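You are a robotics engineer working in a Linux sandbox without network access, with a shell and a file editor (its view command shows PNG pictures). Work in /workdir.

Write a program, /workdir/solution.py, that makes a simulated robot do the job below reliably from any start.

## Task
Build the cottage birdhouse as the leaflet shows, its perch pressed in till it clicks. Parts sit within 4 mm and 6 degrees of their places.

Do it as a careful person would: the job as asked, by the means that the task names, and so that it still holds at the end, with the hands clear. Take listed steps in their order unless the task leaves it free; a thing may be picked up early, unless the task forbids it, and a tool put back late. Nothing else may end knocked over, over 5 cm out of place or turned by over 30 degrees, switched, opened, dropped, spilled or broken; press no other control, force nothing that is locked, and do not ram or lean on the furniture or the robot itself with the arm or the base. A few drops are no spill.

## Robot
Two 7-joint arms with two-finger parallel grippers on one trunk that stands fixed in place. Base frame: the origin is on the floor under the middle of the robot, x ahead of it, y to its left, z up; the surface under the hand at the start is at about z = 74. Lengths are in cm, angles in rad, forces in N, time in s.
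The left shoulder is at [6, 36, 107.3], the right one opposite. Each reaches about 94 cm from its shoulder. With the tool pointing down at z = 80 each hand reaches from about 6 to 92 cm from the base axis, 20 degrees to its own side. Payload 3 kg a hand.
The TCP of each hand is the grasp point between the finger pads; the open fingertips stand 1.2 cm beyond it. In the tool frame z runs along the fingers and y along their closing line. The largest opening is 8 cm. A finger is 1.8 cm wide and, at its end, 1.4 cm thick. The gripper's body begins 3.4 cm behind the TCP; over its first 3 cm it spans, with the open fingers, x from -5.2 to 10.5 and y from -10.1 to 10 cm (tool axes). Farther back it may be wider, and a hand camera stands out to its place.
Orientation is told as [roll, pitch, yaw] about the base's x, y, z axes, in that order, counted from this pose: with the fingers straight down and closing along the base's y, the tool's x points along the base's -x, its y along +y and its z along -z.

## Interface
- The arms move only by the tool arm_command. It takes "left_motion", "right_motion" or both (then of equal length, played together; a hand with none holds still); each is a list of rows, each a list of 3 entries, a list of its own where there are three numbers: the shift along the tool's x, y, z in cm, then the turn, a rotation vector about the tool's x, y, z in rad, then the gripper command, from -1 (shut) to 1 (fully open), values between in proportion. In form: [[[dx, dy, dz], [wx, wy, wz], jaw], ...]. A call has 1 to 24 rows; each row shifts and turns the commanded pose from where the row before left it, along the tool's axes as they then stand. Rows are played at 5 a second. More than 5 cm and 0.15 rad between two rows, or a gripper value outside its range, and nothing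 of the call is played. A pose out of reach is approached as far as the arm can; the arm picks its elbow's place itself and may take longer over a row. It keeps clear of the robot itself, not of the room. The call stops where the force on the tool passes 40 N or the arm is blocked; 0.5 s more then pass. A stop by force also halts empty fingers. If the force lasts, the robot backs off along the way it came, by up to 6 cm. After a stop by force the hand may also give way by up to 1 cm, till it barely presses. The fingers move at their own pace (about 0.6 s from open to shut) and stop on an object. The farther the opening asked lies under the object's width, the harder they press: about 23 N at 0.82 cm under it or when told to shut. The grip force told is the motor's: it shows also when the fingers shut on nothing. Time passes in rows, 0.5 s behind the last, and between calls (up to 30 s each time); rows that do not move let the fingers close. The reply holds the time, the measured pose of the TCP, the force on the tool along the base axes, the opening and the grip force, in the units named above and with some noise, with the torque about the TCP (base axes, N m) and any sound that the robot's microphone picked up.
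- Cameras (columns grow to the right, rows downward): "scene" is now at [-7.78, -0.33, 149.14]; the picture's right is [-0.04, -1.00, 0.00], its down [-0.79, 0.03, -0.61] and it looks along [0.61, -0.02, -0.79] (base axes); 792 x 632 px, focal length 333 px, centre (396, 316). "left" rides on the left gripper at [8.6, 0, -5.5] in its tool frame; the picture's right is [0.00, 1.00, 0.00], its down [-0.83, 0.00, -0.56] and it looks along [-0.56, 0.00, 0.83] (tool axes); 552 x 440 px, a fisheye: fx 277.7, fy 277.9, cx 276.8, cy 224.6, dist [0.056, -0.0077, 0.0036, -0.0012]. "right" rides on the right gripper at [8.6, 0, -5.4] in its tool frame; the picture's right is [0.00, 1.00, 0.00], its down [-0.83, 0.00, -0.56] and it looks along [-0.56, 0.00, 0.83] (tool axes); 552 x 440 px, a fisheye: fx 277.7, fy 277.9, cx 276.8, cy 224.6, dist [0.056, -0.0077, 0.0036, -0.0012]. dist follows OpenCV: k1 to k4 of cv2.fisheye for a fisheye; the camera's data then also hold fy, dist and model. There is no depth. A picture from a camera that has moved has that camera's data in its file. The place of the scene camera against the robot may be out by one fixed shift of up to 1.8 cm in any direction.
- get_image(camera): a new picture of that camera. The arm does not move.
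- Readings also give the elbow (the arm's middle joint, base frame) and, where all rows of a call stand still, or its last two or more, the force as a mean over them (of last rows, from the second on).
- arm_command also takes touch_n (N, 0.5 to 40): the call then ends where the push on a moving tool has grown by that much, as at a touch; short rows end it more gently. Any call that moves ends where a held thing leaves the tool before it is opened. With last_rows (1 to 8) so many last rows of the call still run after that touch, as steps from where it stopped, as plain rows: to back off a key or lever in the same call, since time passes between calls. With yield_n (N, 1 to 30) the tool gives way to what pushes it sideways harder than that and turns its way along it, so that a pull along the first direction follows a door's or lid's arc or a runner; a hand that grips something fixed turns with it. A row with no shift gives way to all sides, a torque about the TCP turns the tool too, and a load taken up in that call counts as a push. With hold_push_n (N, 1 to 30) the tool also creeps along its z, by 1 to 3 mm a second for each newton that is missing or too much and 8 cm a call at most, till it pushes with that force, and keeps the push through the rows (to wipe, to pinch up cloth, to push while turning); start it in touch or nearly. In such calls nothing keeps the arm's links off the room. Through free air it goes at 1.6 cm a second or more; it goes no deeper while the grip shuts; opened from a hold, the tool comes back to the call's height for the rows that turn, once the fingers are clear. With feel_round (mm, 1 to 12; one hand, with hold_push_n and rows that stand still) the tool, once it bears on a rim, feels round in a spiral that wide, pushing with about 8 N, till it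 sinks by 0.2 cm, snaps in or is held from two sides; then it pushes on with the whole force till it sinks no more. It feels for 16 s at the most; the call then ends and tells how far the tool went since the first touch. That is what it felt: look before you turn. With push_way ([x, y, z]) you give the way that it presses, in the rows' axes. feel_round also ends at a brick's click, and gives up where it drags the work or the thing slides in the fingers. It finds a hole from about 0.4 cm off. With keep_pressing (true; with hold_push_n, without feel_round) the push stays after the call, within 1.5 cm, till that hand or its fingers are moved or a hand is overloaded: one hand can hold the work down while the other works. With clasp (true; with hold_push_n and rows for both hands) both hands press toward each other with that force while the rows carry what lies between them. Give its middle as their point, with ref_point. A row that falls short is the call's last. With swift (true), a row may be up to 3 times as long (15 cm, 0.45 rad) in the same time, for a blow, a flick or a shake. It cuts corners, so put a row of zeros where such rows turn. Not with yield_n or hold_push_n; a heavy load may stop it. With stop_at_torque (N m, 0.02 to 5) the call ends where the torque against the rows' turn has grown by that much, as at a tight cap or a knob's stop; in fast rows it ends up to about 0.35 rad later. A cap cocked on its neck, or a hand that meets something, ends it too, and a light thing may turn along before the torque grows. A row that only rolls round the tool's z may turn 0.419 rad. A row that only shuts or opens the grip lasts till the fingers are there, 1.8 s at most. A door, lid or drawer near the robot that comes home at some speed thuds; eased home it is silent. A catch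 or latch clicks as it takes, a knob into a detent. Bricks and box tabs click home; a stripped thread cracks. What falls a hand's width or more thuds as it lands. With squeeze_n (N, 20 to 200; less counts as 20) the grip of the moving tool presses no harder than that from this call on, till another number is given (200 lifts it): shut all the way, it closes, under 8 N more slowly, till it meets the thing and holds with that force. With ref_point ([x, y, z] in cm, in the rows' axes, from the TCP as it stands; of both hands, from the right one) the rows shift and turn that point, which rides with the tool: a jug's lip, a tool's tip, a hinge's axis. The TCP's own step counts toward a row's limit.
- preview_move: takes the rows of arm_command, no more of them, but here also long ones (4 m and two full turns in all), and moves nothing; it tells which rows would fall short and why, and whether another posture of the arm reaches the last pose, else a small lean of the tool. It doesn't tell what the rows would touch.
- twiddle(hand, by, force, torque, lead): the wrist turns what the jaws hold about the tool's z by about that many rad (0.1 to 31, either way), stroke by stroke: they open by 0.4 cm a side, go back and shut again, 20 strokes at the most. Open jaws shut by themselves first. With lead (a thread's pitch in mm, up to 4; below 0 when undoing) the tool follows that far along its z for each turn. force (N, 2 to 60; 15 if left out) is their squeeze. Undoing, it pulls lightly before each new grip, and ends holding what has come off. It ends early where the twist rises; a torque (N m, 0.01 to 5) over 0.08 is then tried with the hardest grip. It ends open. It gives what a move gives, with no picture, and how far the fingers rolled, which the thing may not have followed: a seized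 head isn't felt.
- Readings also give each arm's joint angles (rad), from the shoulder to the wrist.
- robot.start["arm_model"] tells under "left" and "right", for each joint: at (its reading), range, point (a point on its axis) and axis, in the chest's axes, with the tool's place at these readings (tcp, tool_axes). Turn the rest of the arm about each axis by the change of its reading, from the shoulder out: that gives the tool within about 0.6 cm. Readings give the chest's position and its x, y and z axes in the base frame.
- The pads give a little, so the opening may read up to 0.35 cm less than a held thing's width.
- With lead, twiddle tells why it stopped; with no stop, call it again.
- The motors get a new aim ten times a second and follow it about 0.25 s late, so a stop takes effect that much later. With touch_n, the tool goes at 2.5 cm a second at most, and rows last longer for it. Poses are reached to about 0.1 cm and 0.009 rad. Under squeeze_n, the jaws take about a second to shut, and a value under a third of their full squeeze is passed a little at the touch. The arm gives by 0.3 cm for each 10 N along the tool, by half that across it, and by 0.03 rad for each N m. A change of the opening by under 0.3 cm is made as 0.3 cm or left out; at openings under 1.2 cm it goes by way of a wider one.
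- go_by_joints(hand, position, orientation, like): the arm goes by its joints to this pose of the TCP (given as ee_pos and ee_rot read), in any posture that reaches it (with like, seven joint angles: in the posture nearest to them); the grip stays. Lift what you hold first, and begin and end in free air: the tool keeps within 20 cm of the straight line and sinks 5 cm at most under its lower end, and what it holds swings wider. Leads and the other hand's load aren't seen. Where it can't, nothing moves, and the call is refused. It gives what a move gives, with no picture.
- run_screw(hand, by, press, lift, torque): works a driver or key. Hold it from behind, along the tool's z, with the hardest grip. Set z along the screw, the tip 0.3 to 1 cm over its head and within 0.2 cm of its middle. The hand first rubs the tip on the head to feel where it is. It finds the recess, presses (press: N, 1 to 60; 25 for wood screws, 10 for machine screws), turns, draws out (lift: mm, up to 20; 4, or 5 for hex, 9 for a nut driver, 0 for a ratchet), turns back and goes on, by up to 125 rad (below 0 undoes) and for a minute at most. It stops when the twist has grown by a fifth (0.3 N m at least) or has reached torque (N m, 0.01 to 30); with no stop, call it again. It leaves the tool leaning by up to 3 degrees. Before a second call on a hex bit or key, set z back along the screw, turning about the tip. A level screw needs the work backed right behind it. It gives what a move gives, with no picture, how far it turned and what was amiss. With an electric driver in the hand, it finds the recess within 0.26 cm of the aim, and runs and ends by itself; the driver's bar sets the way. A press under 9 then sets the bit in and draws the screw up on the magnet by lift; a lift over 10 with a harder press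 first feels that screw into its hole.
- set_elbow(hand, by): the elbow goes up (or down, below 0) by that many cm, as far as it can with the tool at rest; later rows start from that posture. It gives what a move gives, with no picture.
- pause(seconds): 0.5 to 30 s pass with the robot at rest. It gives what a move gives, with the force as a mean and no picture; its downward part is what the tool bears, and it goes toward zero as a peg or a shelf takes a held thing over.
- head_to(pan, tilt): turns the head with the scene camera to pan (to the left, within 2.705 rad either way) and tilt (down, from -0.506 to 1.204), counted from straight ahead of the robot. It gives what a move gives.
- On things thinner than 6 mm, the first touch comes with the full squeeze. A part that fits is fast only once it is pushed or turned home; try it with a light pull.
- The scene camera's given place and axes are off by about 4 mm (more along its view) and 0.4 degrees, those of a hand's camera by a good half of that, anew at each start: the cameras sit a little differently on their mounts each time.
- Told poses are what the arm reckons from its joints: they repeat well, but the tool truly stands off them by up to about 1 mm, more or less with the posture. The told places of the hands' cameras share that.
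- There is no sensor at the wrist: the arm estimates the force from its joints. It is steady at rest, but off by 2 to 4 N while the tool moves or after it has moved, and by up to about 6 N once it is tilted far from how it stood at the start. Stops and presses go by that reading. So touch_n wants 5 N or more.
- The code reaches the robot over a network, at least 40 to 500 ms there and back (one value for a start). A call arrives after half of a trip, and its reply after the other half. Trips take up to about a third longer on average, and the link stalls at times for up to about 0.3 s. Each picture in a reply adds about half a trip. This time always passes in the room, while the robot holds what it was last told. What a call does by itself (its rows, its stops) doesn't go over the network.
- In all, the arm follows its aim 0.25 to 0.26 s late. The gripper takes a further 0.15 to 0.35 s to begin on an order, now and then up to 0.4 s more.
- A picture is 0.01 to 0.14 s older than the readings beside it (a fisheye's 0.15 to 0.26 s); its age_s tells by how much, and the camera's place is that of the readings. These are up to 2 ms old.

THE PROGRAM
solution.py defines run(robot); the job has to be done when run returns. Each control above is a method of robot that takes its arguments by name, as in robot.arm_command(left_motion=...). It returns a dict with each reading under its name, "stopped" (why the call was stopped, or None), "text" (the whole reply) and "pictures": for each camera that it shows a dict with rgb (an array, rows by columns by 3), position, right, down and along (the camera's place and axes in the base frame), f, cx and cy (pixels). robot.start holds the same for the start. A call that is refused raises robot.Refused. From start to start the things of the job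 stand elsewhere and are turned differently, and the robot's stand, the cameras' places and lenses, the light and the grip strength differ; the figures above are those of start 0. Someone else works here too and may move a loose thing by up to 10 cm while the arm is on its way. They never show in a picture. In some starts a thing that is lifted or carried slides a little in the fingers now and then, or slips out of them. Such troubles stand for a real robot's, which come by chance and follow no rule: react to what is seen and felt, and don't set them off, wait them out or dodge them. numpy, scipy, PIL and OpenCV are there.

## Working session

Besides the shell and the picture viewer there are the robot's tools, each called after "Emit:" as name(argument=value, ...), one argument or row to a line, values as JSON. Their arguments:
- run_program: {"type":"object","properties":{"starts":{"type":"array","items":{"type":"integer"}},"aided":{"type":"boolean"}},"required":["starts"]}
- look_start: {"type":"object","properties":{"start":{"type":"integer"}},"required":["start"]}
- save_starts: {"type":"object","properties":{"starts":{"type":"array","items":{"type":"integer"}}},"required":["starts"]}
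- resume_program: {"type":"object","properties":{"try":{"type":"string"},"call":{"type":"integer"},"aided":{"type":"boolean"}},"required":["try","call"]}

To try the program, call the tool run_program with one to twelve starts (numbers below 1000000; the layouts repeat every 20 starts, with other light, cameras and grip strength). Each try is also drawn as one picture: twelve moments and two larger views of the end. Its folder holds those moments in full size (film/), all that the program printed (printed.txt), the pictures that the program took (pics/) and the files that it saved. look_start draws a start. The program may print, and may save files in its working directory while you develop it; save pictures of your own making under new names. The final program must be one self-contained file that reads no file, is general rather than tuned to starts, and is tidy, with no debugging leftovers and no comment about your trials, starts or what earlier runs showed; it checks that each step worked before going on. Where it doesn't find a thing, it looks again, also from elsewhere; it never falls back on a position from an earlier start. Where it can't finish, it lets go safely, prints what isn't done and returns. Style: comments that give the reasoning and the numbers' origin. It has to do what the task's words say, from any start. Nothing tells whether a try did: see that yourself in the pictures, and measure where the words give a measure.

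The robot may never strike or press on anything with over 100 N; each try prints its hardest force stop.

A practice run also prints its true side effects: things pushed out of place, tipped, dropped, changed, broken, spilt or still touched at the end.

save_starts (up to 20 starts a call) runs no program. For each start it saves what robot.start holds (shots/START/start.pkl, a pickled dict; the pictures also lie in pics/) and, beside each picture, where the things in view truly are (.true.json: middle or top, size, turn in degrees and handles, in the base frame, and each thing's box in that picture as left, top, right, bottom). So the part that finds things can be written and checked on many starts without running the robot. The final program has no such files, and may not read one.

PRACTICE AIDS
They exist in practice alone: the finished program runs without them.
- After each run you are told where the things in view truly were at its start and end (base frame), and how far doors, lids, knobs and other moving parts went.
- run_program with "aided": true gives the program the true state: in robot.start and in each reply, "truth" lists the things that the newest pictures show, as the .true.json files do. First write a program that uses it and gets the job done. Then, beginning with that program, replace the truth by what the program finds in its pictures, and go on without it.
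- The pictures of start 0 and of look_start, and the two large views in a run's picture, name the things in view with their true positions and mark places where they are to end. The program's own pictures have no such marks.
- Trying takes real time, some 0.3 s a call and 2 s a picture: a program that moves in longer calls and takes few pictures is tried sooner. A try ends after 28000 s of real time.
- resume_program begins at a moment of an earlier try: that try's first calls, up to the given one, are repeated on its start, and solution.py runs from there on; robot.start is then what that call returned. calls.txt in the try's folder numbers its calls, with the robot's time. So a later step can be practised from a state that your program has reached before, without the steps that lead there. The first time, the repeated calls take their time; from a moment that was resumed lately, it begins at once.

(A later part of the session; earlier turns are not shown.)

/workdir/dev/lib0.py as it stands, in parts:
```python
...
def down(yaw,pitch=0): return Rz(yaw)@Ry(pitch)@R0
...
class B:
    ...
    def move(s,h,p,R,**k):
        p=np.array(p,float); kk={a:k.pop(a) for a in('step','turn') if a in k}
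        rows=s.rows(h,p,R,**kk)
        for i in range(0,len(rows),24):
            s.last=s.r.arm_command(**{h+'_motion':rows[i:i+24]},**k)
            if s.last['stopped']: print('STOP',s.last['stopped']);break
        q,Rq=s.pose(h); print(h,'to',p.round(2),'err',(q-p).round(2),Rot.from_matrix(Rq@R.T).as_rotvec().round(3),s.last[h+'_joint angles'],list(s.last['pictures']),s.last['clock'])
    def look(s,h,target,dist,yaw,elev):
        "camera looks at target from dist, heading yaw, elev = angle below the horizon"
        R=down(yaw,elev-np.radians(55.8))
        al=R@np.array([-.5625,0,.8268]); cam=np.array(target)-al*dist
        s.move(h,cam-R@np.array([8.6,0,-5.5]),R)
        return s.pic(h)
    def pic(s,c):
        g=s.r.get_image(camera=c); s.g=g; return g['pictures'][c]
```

View /workdir/view/a.png

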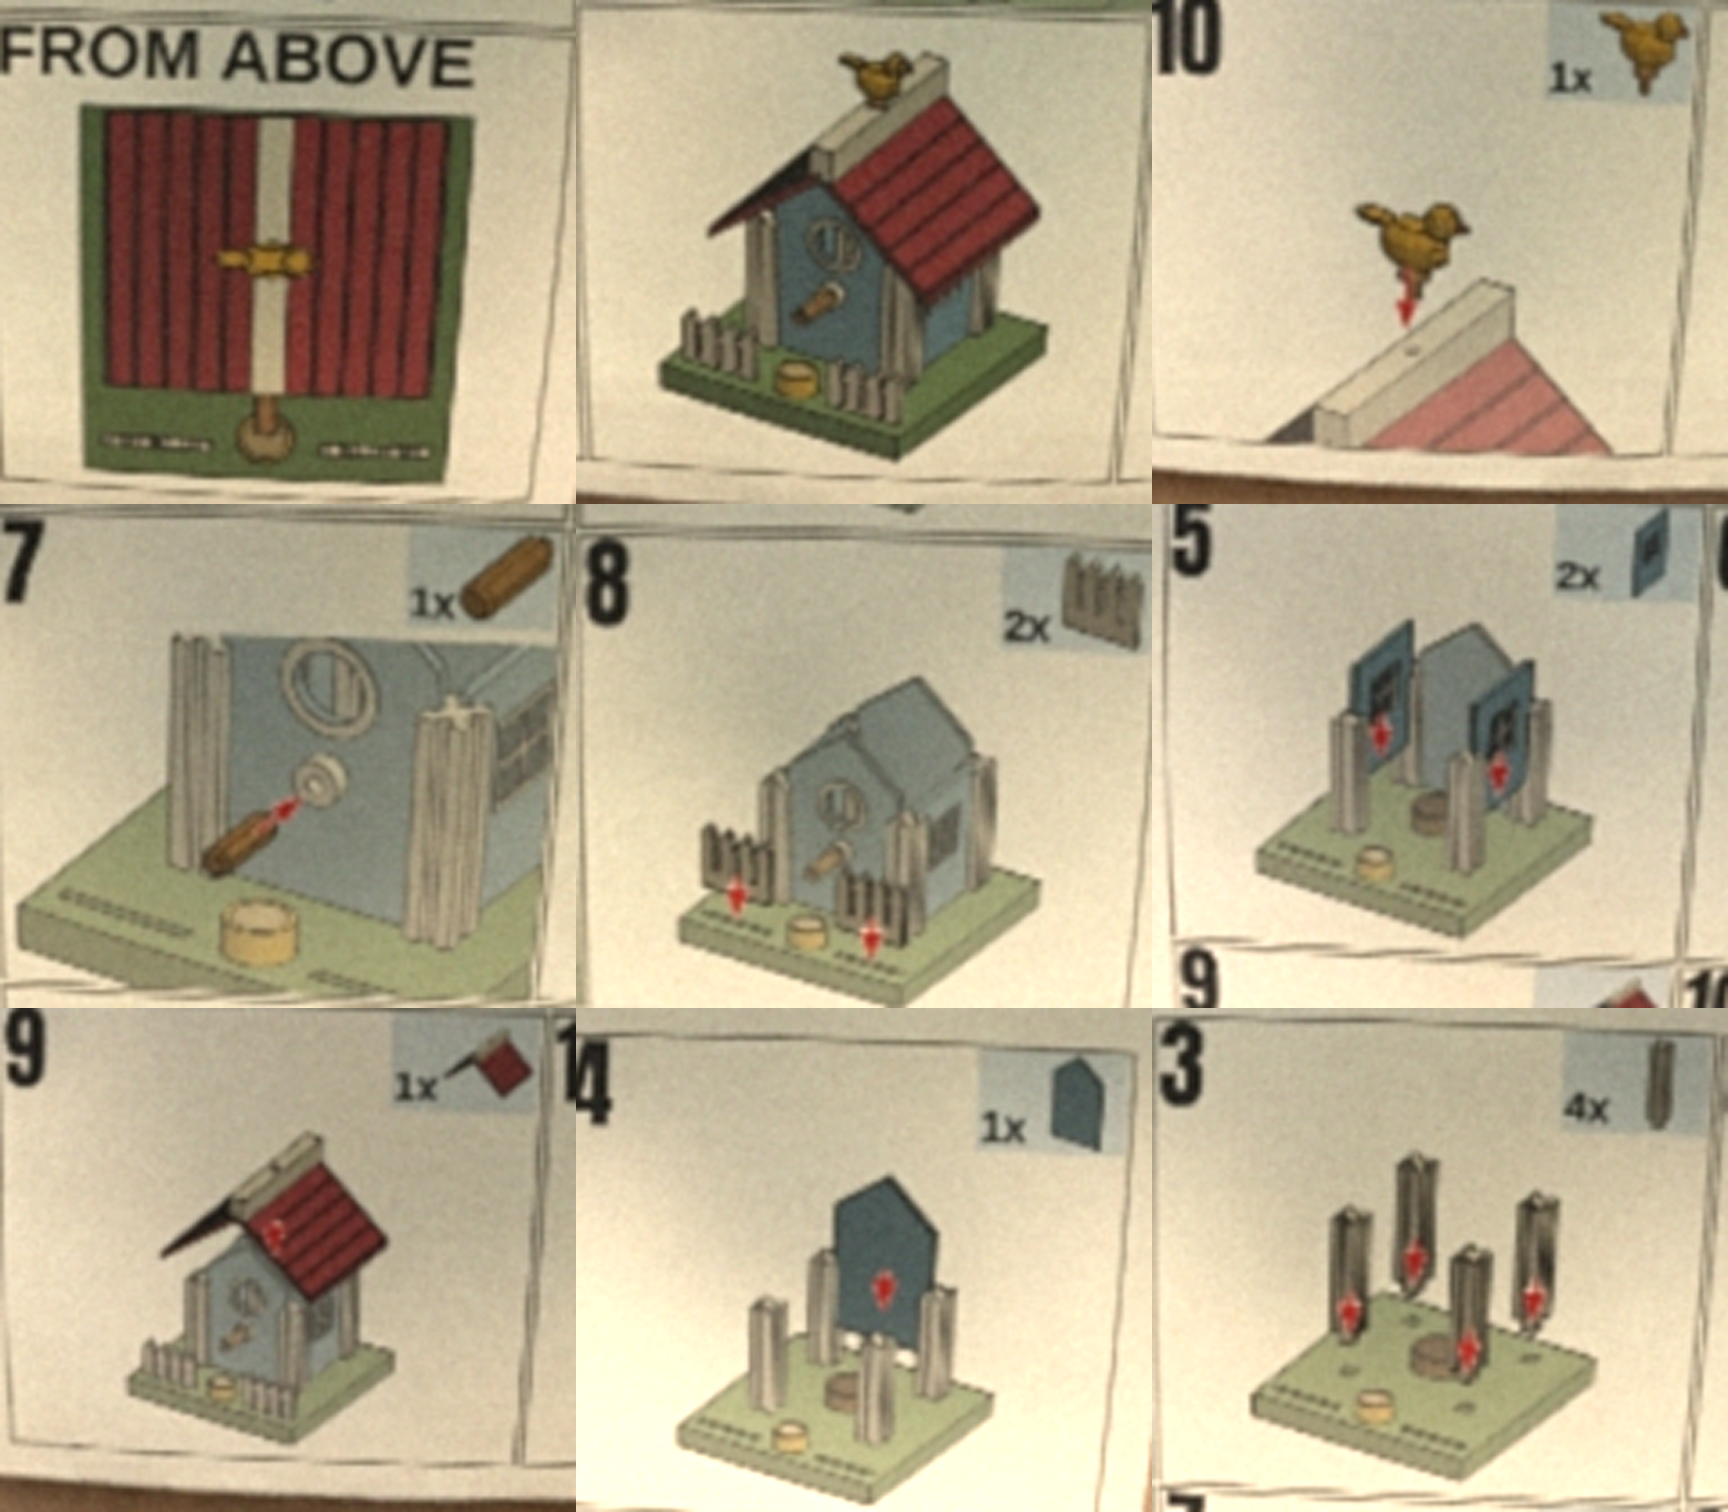

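```bash
cd /workdir; sed -i "s/q,Rq=s.pose(h); print(h,'to'.*/q,Rq=s.pose(h); e=np.linalg.norm(q-p)\n        if e>.3: print(h,'to',p.round(2),'err',(q-p).round(2),s.last[h+'_joint angles'])/" dev/lib0.py; cat dev/lib0.py > solution.py; cat >> solution.py <<'E'
def run(robot):
    b=B(robot)
    r=np.radians
    b.move('left',[45,50,112],down(0))
    b.move('right',[50,-15,108],down(0))
    b.pic('scene')
    # base
    b.look('right',[57.9,8.6,76.2],24,0,r(88))
    b.look('right',[55,8.6,76.2],20,r(60),r(70))
    b.look('right',[55,8.6,76.2],18,r(0),r(60))
    b.look('right',[52,8.6,76.2],14,r(0),r(80))
    # perch
    b.look('right',[53.2,-5.2,74.6],15,r(0),r(88))
    b.look('right',[53.2,-5.2,74.6],15,r(60),r(55))
    b.move('right',[50,-15,100],down(0))
    # fences
    b.look('right',[44,-19.2,78],16,r(0),r(40))
    b.look('right',[46,-22,78],17,r(0),r(88))
    # finch
    b.look('right',[53.6,-28.5,75],15,r(0),r(88))
    b.look('right',[53.6,-28.5,75],14,r(-30),r(55))
    b.look('right',[53.6,-28.5,75],14,r(60),r(55))
    # plug, cake
    b.look('right',[53.3,-47.2,76],14,r(0),r(50))
    b.look('right',[43.9,-45.5,76],14,r(0),r(50))
    b.move('right',[50,-25,100],down(0))
    # roof
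    b.look('right',[72.2,-17.8,82],22,r(-19),r(35))
    b.look('right',[72.2,-17.8,84],18,r(-19),r(85))
    b.look('right',[72.2,-17.8,82],22,r(71),r(45))
    b.move('right',[50,-25,110],down(0))
    # posts
    b.look('left',[50.7,44.5,86.7],14,r(7),r(88))
    b.look('left',[50.7,44.5,82],18,r(7),r(35))
    b.move('left',[50,50,100],down(0))
    b.look('left',[58,45.5,82],20,r(-83),r(42))
    b.move('left',[55,40,105],down(0))
    # walls
    b.look('left',[56.8,31.2,82],22,r(0),r(35))
    b.move('left',[55,35,105],down(0))
    b.look('left',[65,31.4,85],22,r(0),r(60))
    b.look('left',[65,31.4,86],22,r(0),r(88))
    b.look('left',[65,31.4,86],24,r(-90),r(50))
    b.look('left',[65,31.4,86],24,r(-150),r(60))
    b.move('left',[50,40,110],down(0))
E
```

```text
(no output)
```

Emit:
run_program(
  starts=[6],
  aided=true,
)

```text
start 6: the program ran to its end; ended at 79 s after 58 calls; force stops 0; side effects: none; picture: runs/005_start6/film.png
truly, at the start (base frame, cm): birdhouse base middle [57.9, 8.6, 75.1], turned -93.0 degrees; nest plug middle [53.3, -47.2, 75.5], turned -28.0 degrees; seed cake middle [43.9, -45.5, 75.5], turned -138.0 degrees; corner post middle [50.7, 44.5, 80.8], turned -83.0 degrees; corner post middle [56.4, 45.3, 80.8], turned -83.0 degrees; corner post middle [62.2, 46.0, 80.8], turned -83.0 degrees; corner post middle [67.9, 46.7, 80.8], turned -83.0 degrees; window wall middle [56.8, 31.2, 80.3], turned -89.0 degrees; window wall middle [62.8, 31.4, 80.3], turned -89.0 degrees; entrance wall middle [68.4, 31.5, 82.9], turned -89.0 degrees; gable wall middle [74.6, 31.6, 82.9], turned -89.0 degrees; picket fence middle [44.0, -19.2, 77.4], turned -91.0 degrees; picket fence middle [49.2, -19.2, 77.4], turned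 -91.0 degrees; birdhouse roof middle [72.2, -17.8, 79.0], turned -109.0 degrees; carved finch middle [53.6, -28.5, 74.9], turned 58.0 degrees; perch middle [53.2, -5.2, 74.6], turned -65.0 degrees
truly, at the end (base frame, cm): birdhouse base middle [57.9, 8.6, 75.1], turned -93.0 degrees; nest plug middle [53.3, -47.2, 75.5], turned -28.0 degrees; seed cake middle [43.9, -45.5, 75.5], turned -138.0 degrees; corner post middle [50.7, 44.5, 80.8], turned -83.0 degrees; corner post middle [56.4, 45.3, 80.8], turned -83.0 degrees; corner post middle [62.2, 46.0, 80.8], turned -83.0 degrees; corner post middle [67.9, 46.7, 80.8], turned -83.0 degrees; window wall middle [56.8, 31.2, 80.3], turned -89.0 degrees; window wall middle [62.8, 31.4, 80.3], turned -89.0 degrees; entrance wall middle [68.4, 31.5, 82.9], turned -89.0 degrees; gable wall middle [74.6, 31.6, 82.9], turned -89.0 degrees; picket fence middle [44.0, -19.2, 77.4], turned -91.0 degrees; picket fence middle [49.2, -19.2, 77.4], turned -91.0 degrees; birdhouse roof middle [72.2, -17.8, 79.0], turned -109.0 degrees; carved finch middle [53.6, -28.5, 74.9], turned 58.0 degrees; perch middle [53.2, -5.2, 74.6], turned -65.0 degrees
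right to [61.4   8.6  90.95] err [-0.29 -0.25  0.11] [0.515, 1.222, 0.218, 0.522, 0.12, 1.864, 0.644]
```

```bash
cd /workdir; cat > dev/sheet.py <<'E'
import cv2,numpy as np,glob,sys,os
def sheet(ims,cols,out,labels=None):
    h=max(i.shape[0] for i in ims); w=max(i.shape[1] for i in ims)
    rows=(len(ims)+cols-1)//cols; S=np.zeros((rows*h,cols*w,3),'uint8')
    for k,i in enumerate(ims):
        y,x=k//cols*h,k%cols*w; S[y:y+i.shape[0],x:x+i.shape[1]]=i
        if labels: cv2.putText(S,labels[k],(x+3,y+14),0,.5,(0,255,255),1)
    cv2.imwrite(out,S)
if __name__=='__main__':
    run=glob.glob('/workdir/runs/%03d_*'%int(sys.argv[1]))[0]; a,b=int(sys.argv[2]),int(sys.argv[3])
    fs=[f for f in sorted(glob.glob(run+'/pics/*.png')) if 'scene' not in f and not os.path.basename(f).startswith('000')][a:b]
    ims=[cv2.rotate(cv2.imread(f),cv2.ROTATE_180) for f in fs]
    sheet(ims,3,sys.argv[4] if len(sys.argv)>4 else '/workdir/view/a.png',[os.path.basename(f) for f in fs])
E
python3 dev/sheet.py 5 0 12 view/a.png; python3 dev/sheet.py 5 12 24 view/b.png
```

```text
(no output)
```

View /workdir/view/a.png

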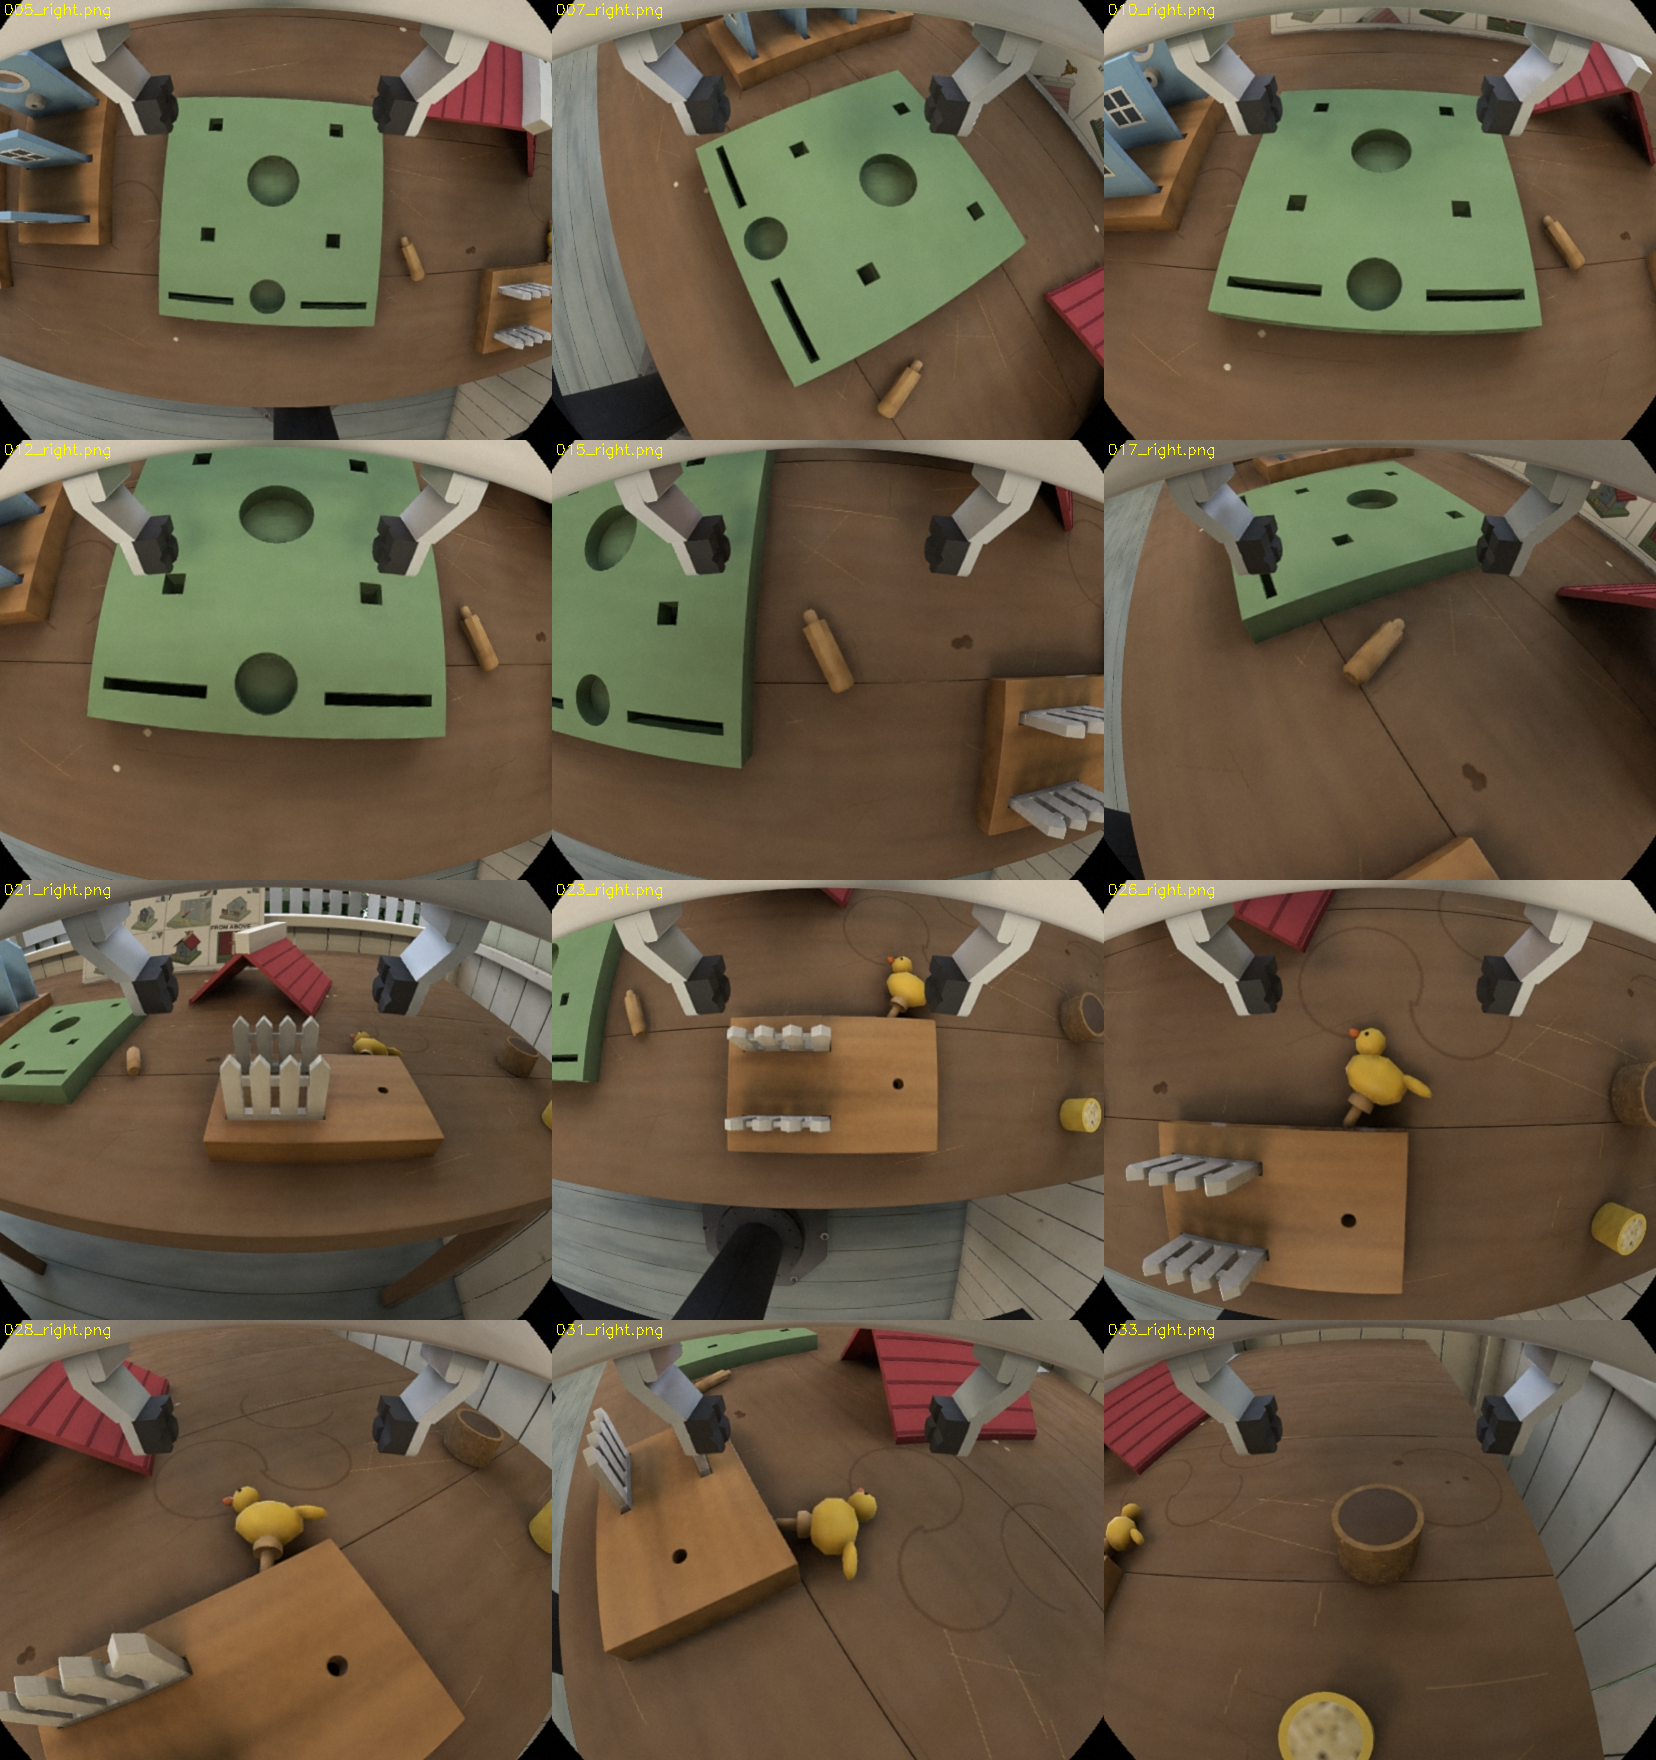

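View /workdir/view/b.png

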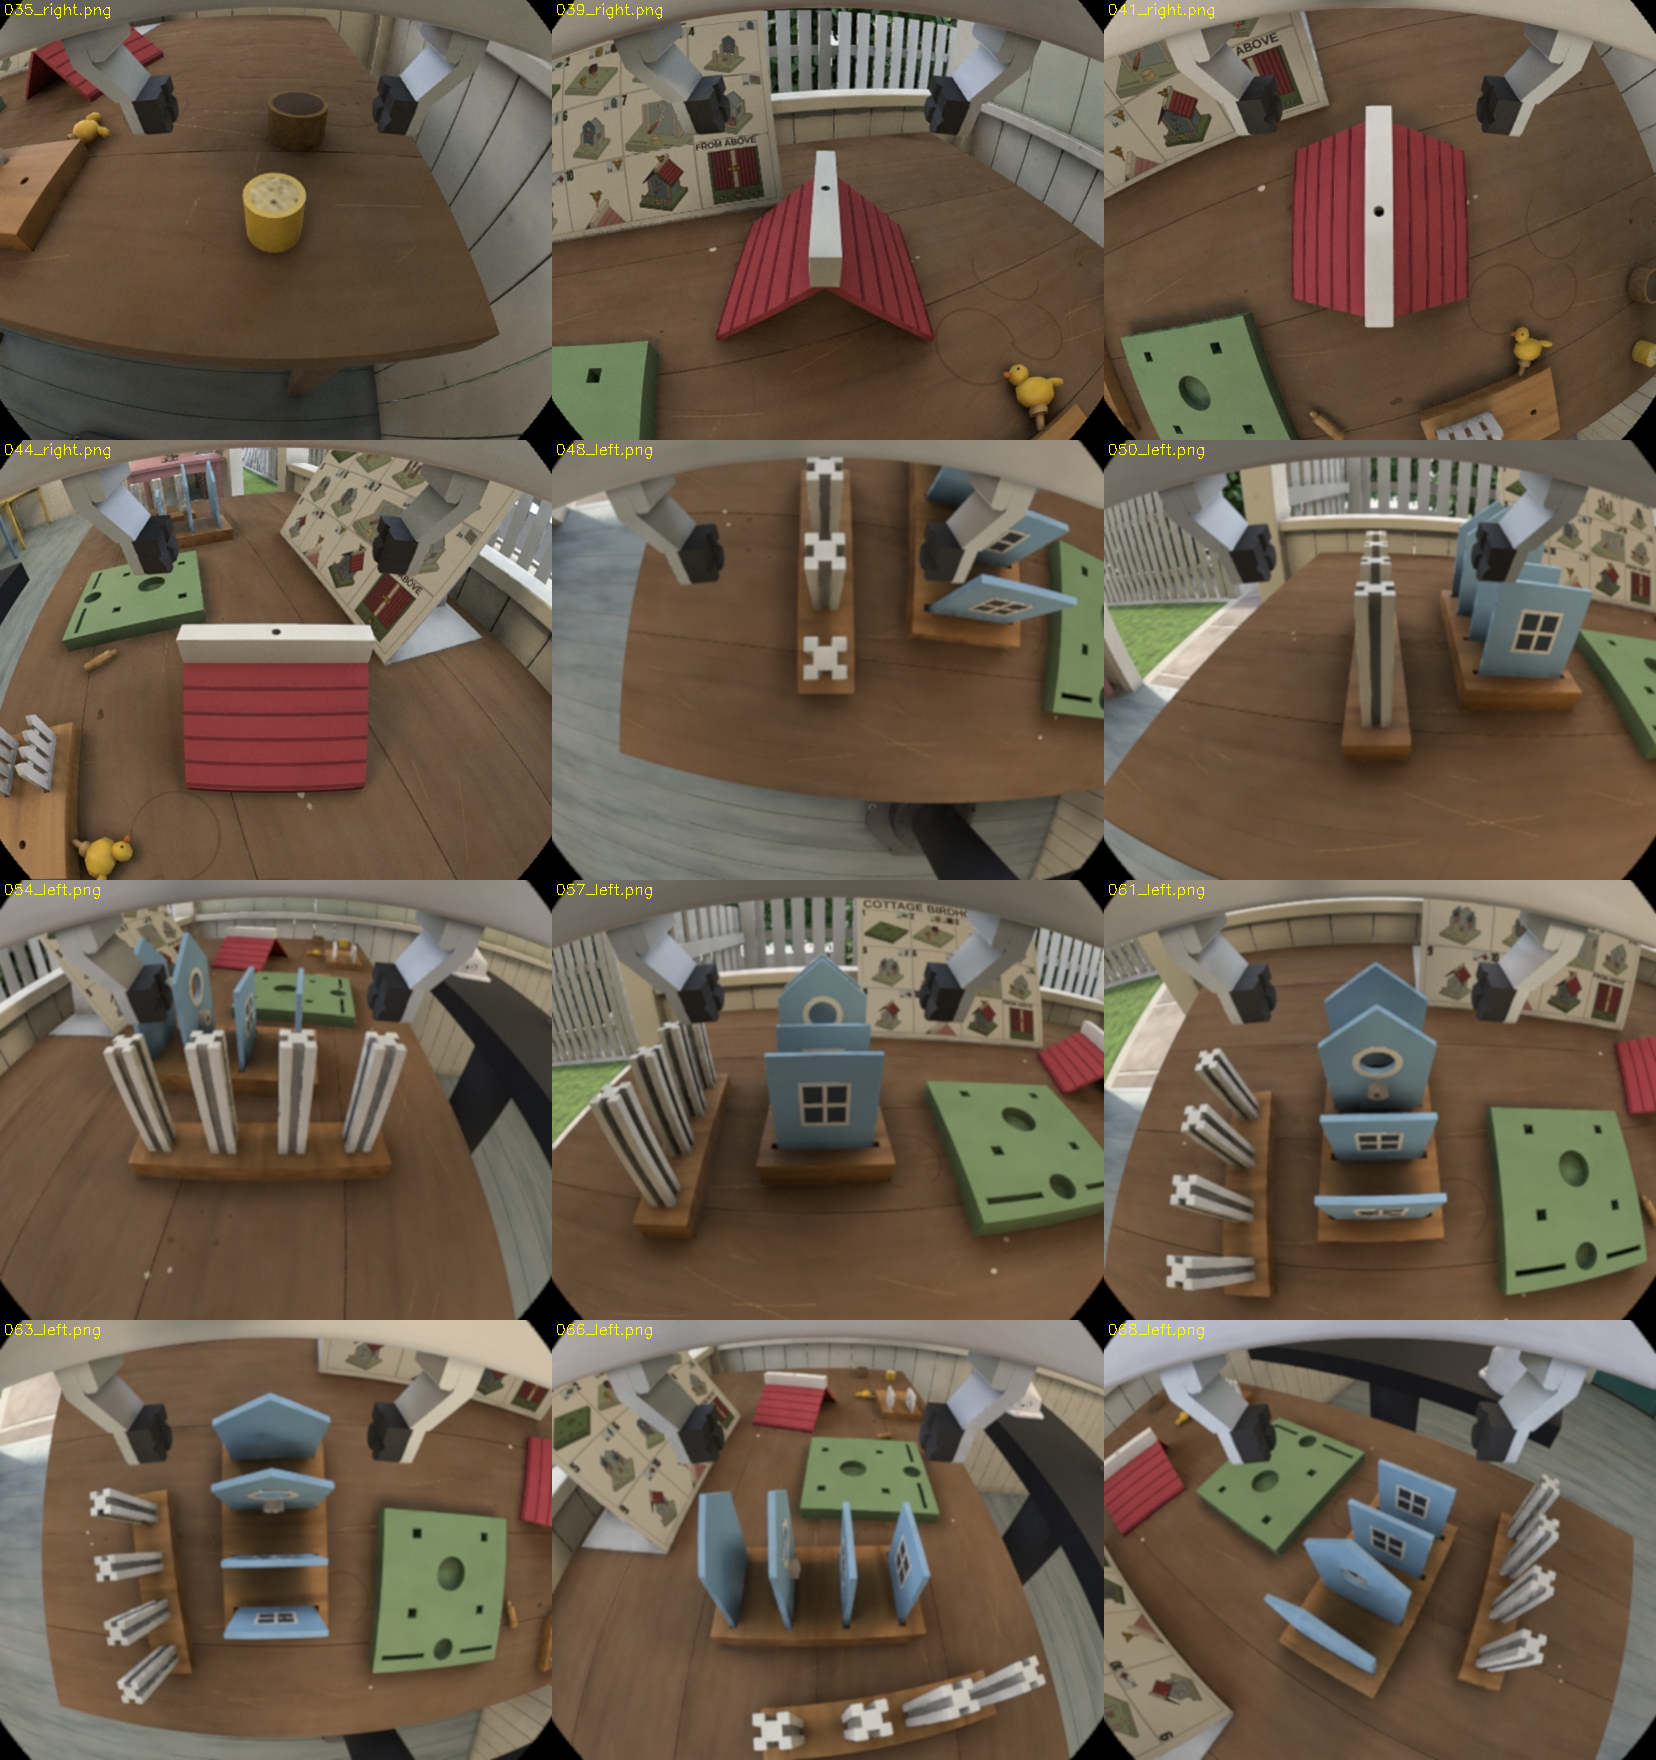

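```bash
cd /workdir; ls runs; cat > dev/geo.py <<'E'
import numpy as np, cv2, json, glob, os
from scipy.spatial.transform import Rotation as Rot
def load(run,name):
    d=glob.glob('/workdir/runs/%03d_*'%run)[0]+'/pics/' if isinstance(run,int) else run
    f=glob.glob(d+name+'*.png')[0]
    c=json.load(open(f[:-4]+'.json'))
    for k in('position','right','down','along','dist'):
        if k in c: c[k]=np.array(c[k],float)
    c['rgb']=cv2.imread(f)[:,:,::-1].copy(); return c
def proj(c,P):
    P=np.asarray(P,float)-c['position']
    x,y,z=P@c['right'],P@c['down'],P@c['along']
    if c.get('model')=='fisheye':
        r=np.hypot(x,y)+1e-9; th=np.arctan2(r,z); k=c['dist']; t2=th*th
        s=th*(1+t2*(k[0]+t2*(k[1]+t2*(k[2]+t2*k[3]))))/r
    else: s=1/z
    return np.stack([c['cx']+c['f']*x*s,c['cy']+c.get('fy',c['f'])*y*s],-1)
def Rz(a): return Rot.from_rotvec([0,0,a]).as_matrix()
def rect(c,o,ex,ey,xr,yr,ppc=40,grid=True,gain=1.):
    xs=np.arange(xr[0],xr[1],1/ppc); ys=np.arange(yr[1],yr[0],-1/ppc)
    X,Y=np.meshgrid(xs,ys); P=np.array(o)+X[...,None]*np.array(ex)+Y[...,None]*np.array(ey)
    uv=proj(c,P).astype('float32')
    im=cv2.remap(c['rgb'][:,:,::-1].copy(),uv[...,0],uv[...,1],cv2.INTER_CUBIC)
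    im=np.clip(im*gain,0,255).astype('uint8')
    if grid:
        for x in range(int(np.ceil(xr[0])),int(xr[1])+1):
            u=int(round((x-xr[0])*ppc))
            cv2.putText(im,str(x),(u+1,10),0,.35,(0,255,255),1)
            for y in range(int(np.ceil(yr[0])),int(yr[1])+1):
                v=int(round((yr[1]-y)*ppc)); cv2.drawMarker(im,(u,v),(255,255,0),cv2.MARKER_CROSS,5)
        for y in range(int(np.ceil(yr[0])),int(yr[1])+1):
            cv2.putText(im,str(y),(0,int(round((yr[1]-y)*ppc))-1),0,.35,(0,255,255),1)
    return im
E
python3 - <<'E'
import sys; sys.path.insert(0,'/workdir/dev')
from geo import *
from sheet import sheet
R=Rz(np.radians(-93))
ims=[]
for n in('005','010'):
    c=load(5,n); ims.append(rect(c,[57.9,8.6,76.2],R[:,0],R[:,1],(-11,11),(-11,11),36))
sheet(ims,2,'/workdir/view/a.png')
for n in('005','007','010','012'):
    c=load(5,n); ppc=50
    im=rect(c,[57.9,8.6,76.2],R[:,0],R[:,1],(-11,11),(-11,11),ppc,False).astype(float)
    g=im[...,1]; bg=cv2.medianBlur(g.astype('uint8'),151).astype(float)
    m=(g<bg*.68).astype('uint8'); m[:60]=0;m[-45:]=0;m[:,:65]=0;m[:,-65:]=0
    print(n)
    for ct in cv2.findContours(m,cv2.RETR_EXTERNAL,cv2.CHAIN_APPROX_NONE)[0]:
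        if cv2.contourArea(ct)>1000:
            (x,y),(w,h),a=cv2.minAreaRect(ct); print('  %.2f %.2f  %.2f x %.2f  %.1f'%(x/ppc-11,11-y/ppc,w/ppc,h/ppc,a))
E
```

```text
002_start6
003_start2
004_start2
005_start6
005
  -5.86 -8.20  0.71 x 6.08  89.7
  6.13 -8.14  0.71 x 6.06  89.7
  0.16 -7.47  2.91 x 3.08  89.0
  -5.36 -2.39  1.22 x 1.28  90.0
  5.62 -2.35  1.26 x 1.28  90.0
  0.11 2.62  4.50 x 4.49  8.5
  -5.40 7.59  1.26 x 1.28  90.0
  5.58 7.63  1.26 x 1.28  90.0
  -9.46 8.82  1.96 x 0.48  90.0
007
  -6.18 -8.35  0.71 x 6.16  89.7
  5.90 -8.31  6.12 x 0.70  0.0
  -0.13 -7.65  2.96 x 3.14  89.0
  5.39 -2.49  1.26 x 1.26  90.0
  -5.68 -2.50  1.28 x 1.28  90.0
  -0.19 2.59  4.45 x 4.54  47.5
  5.37 7.56  1.28 x 1.26  90.0
  -5.69 7.58  1.28 x 1.26  90.0
  -2.22 9.15  0.81 x 1.59  52.9
010
  -5.87 -8.18  0.71 x 6.18  89.6
  6.25 -8.09  0.70 x 6.14  89.6
  0.20 -7.46  3.17 x 3.04  2.5
  -5.40 -2.30  1.28 x 1.28  90.0
  5.72 -2.24  1.28 x 1.28  90.0
  0.11 3.02  4.13 x 4.58  89.5
  -9.32 5.12  0.76 x 1.04  0.0
  8.99 5.78  1.32 x 0.94  39.8
  -9.31 6.85  1.60 x 0.71  74.1
  -5.48 7.86  1.28 x 1.28  90.0
  5.65 7.90  1.30 x 1.28  -0.0
012
  -5.81 -8.17  0.70 x 6.06  90.0
  6.12 -8.12  0.68 x 6.04  90.0
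  0.16 -7.52  3.04 x 3.12  90.0
  5.61 -2.35  1.26 x 1.26  90.0
  -6.77 -0.50  6.19 x 2.76  66.7
  7.44 1.08  2.77 x 4.66  17.7
  0.11 2.65  4.48 x 4.51  62.7
  -5.38 7.62  1.28 x 1.28  90.0
  5.59 7.64  1.28 x 1.26  90.0
```

View /workdir/view/a.png

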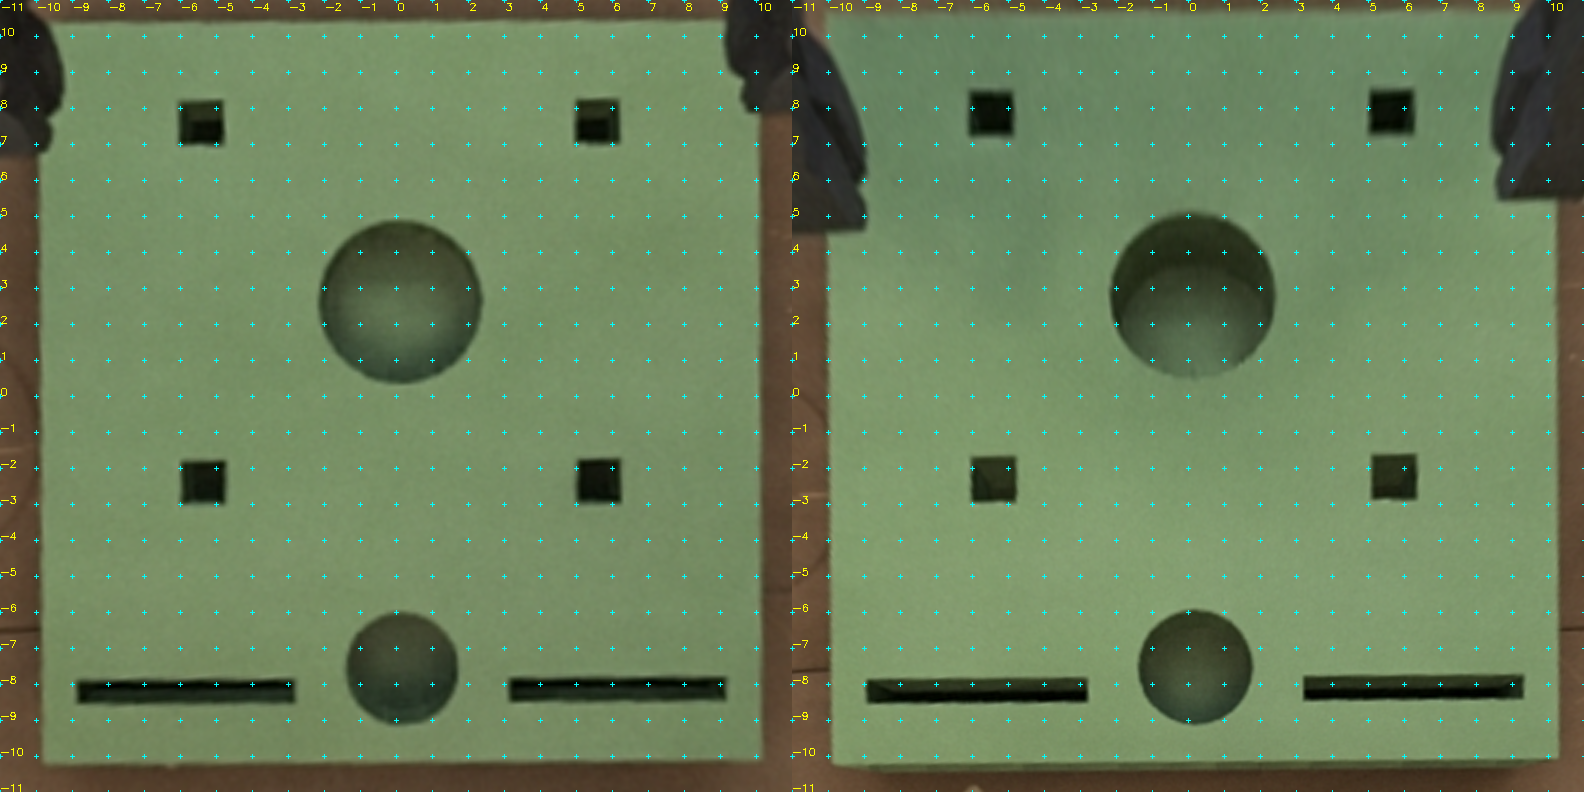

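```bash
cd /workdir; python3 - <<'E'
import sys; sys.path.insert(0,'/workdir/dev')
from geo import *
from sheet import sheet
Z=np.array([0,0,1.]); r=np.radians
ims=[]
R=Rz(r(58)); ims.append(rect(load(5,'026'),[53.6,-28.5,74.9],-R[:,0],-R[:,1],(-3.5,3.5),(-3.5,3.5),75,gain=1.3))
R=Rz(r(-65)); ims.append(rect(load(5,'015'),[53.2,-5.2,74.6],R[:,0],R[:,1],(-3.5,3.5),(-3.5,3.5),75,gain=1.3))
R=Rz(r(-91)); ims.append(rect(load(5,'021'),np.array([44,-19.2,74])-.3*R[:,1],R[:,0],Z,(-3.5,3.5),(0,7),75,gain=1.3))
R=Rz(r(-83)); ims.append(rect(load(5,'048'),[50.7,44.5,86.7],R[:,0],R[:,1],(-2,2),(-2,2),131))
R=Rz(r(-109)); ims.append(rect(load(5,'039'),np.array([72.2,-17.8,74])-7.5*R[:,1],R[:,0],Z,(-1,9.5),(-.2,10.3),50,gain=1.3))
R=Rz(r(-89)); ims.append(rect(load(5,'061'),np.array([68.85,31.5,74.8])-.3*R[:,1],R[:,0],Z,(-6.5,6.5),(3.5,16.5),40,gain=1.2))
R=Rz(r(-89)); ims.append(rect(load(5,'057'),np.array([56.8,31.2,74.8])-.3*R[:,1],R[:,0],Z,(-6.5,6.5),(-1.2,11.8),40,gain=1.2))
R=Rz(r(-109)); ims.append(rect(load(5,'041'),np.array([72.2,-17.8,84]),R[:,0],R[:,1],(-2,2),(-2,2),131))
R=Rz(r(-91)); ims.append(rect(load(5,'023'),np.array([46.6,-22,76.2]),R[:,0],R[:,1],(-7.5,10),(-8.7,8.7),30))
sheet(ims,3,'/workdir/view/a.png')
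E
```

```text
(no output)
```

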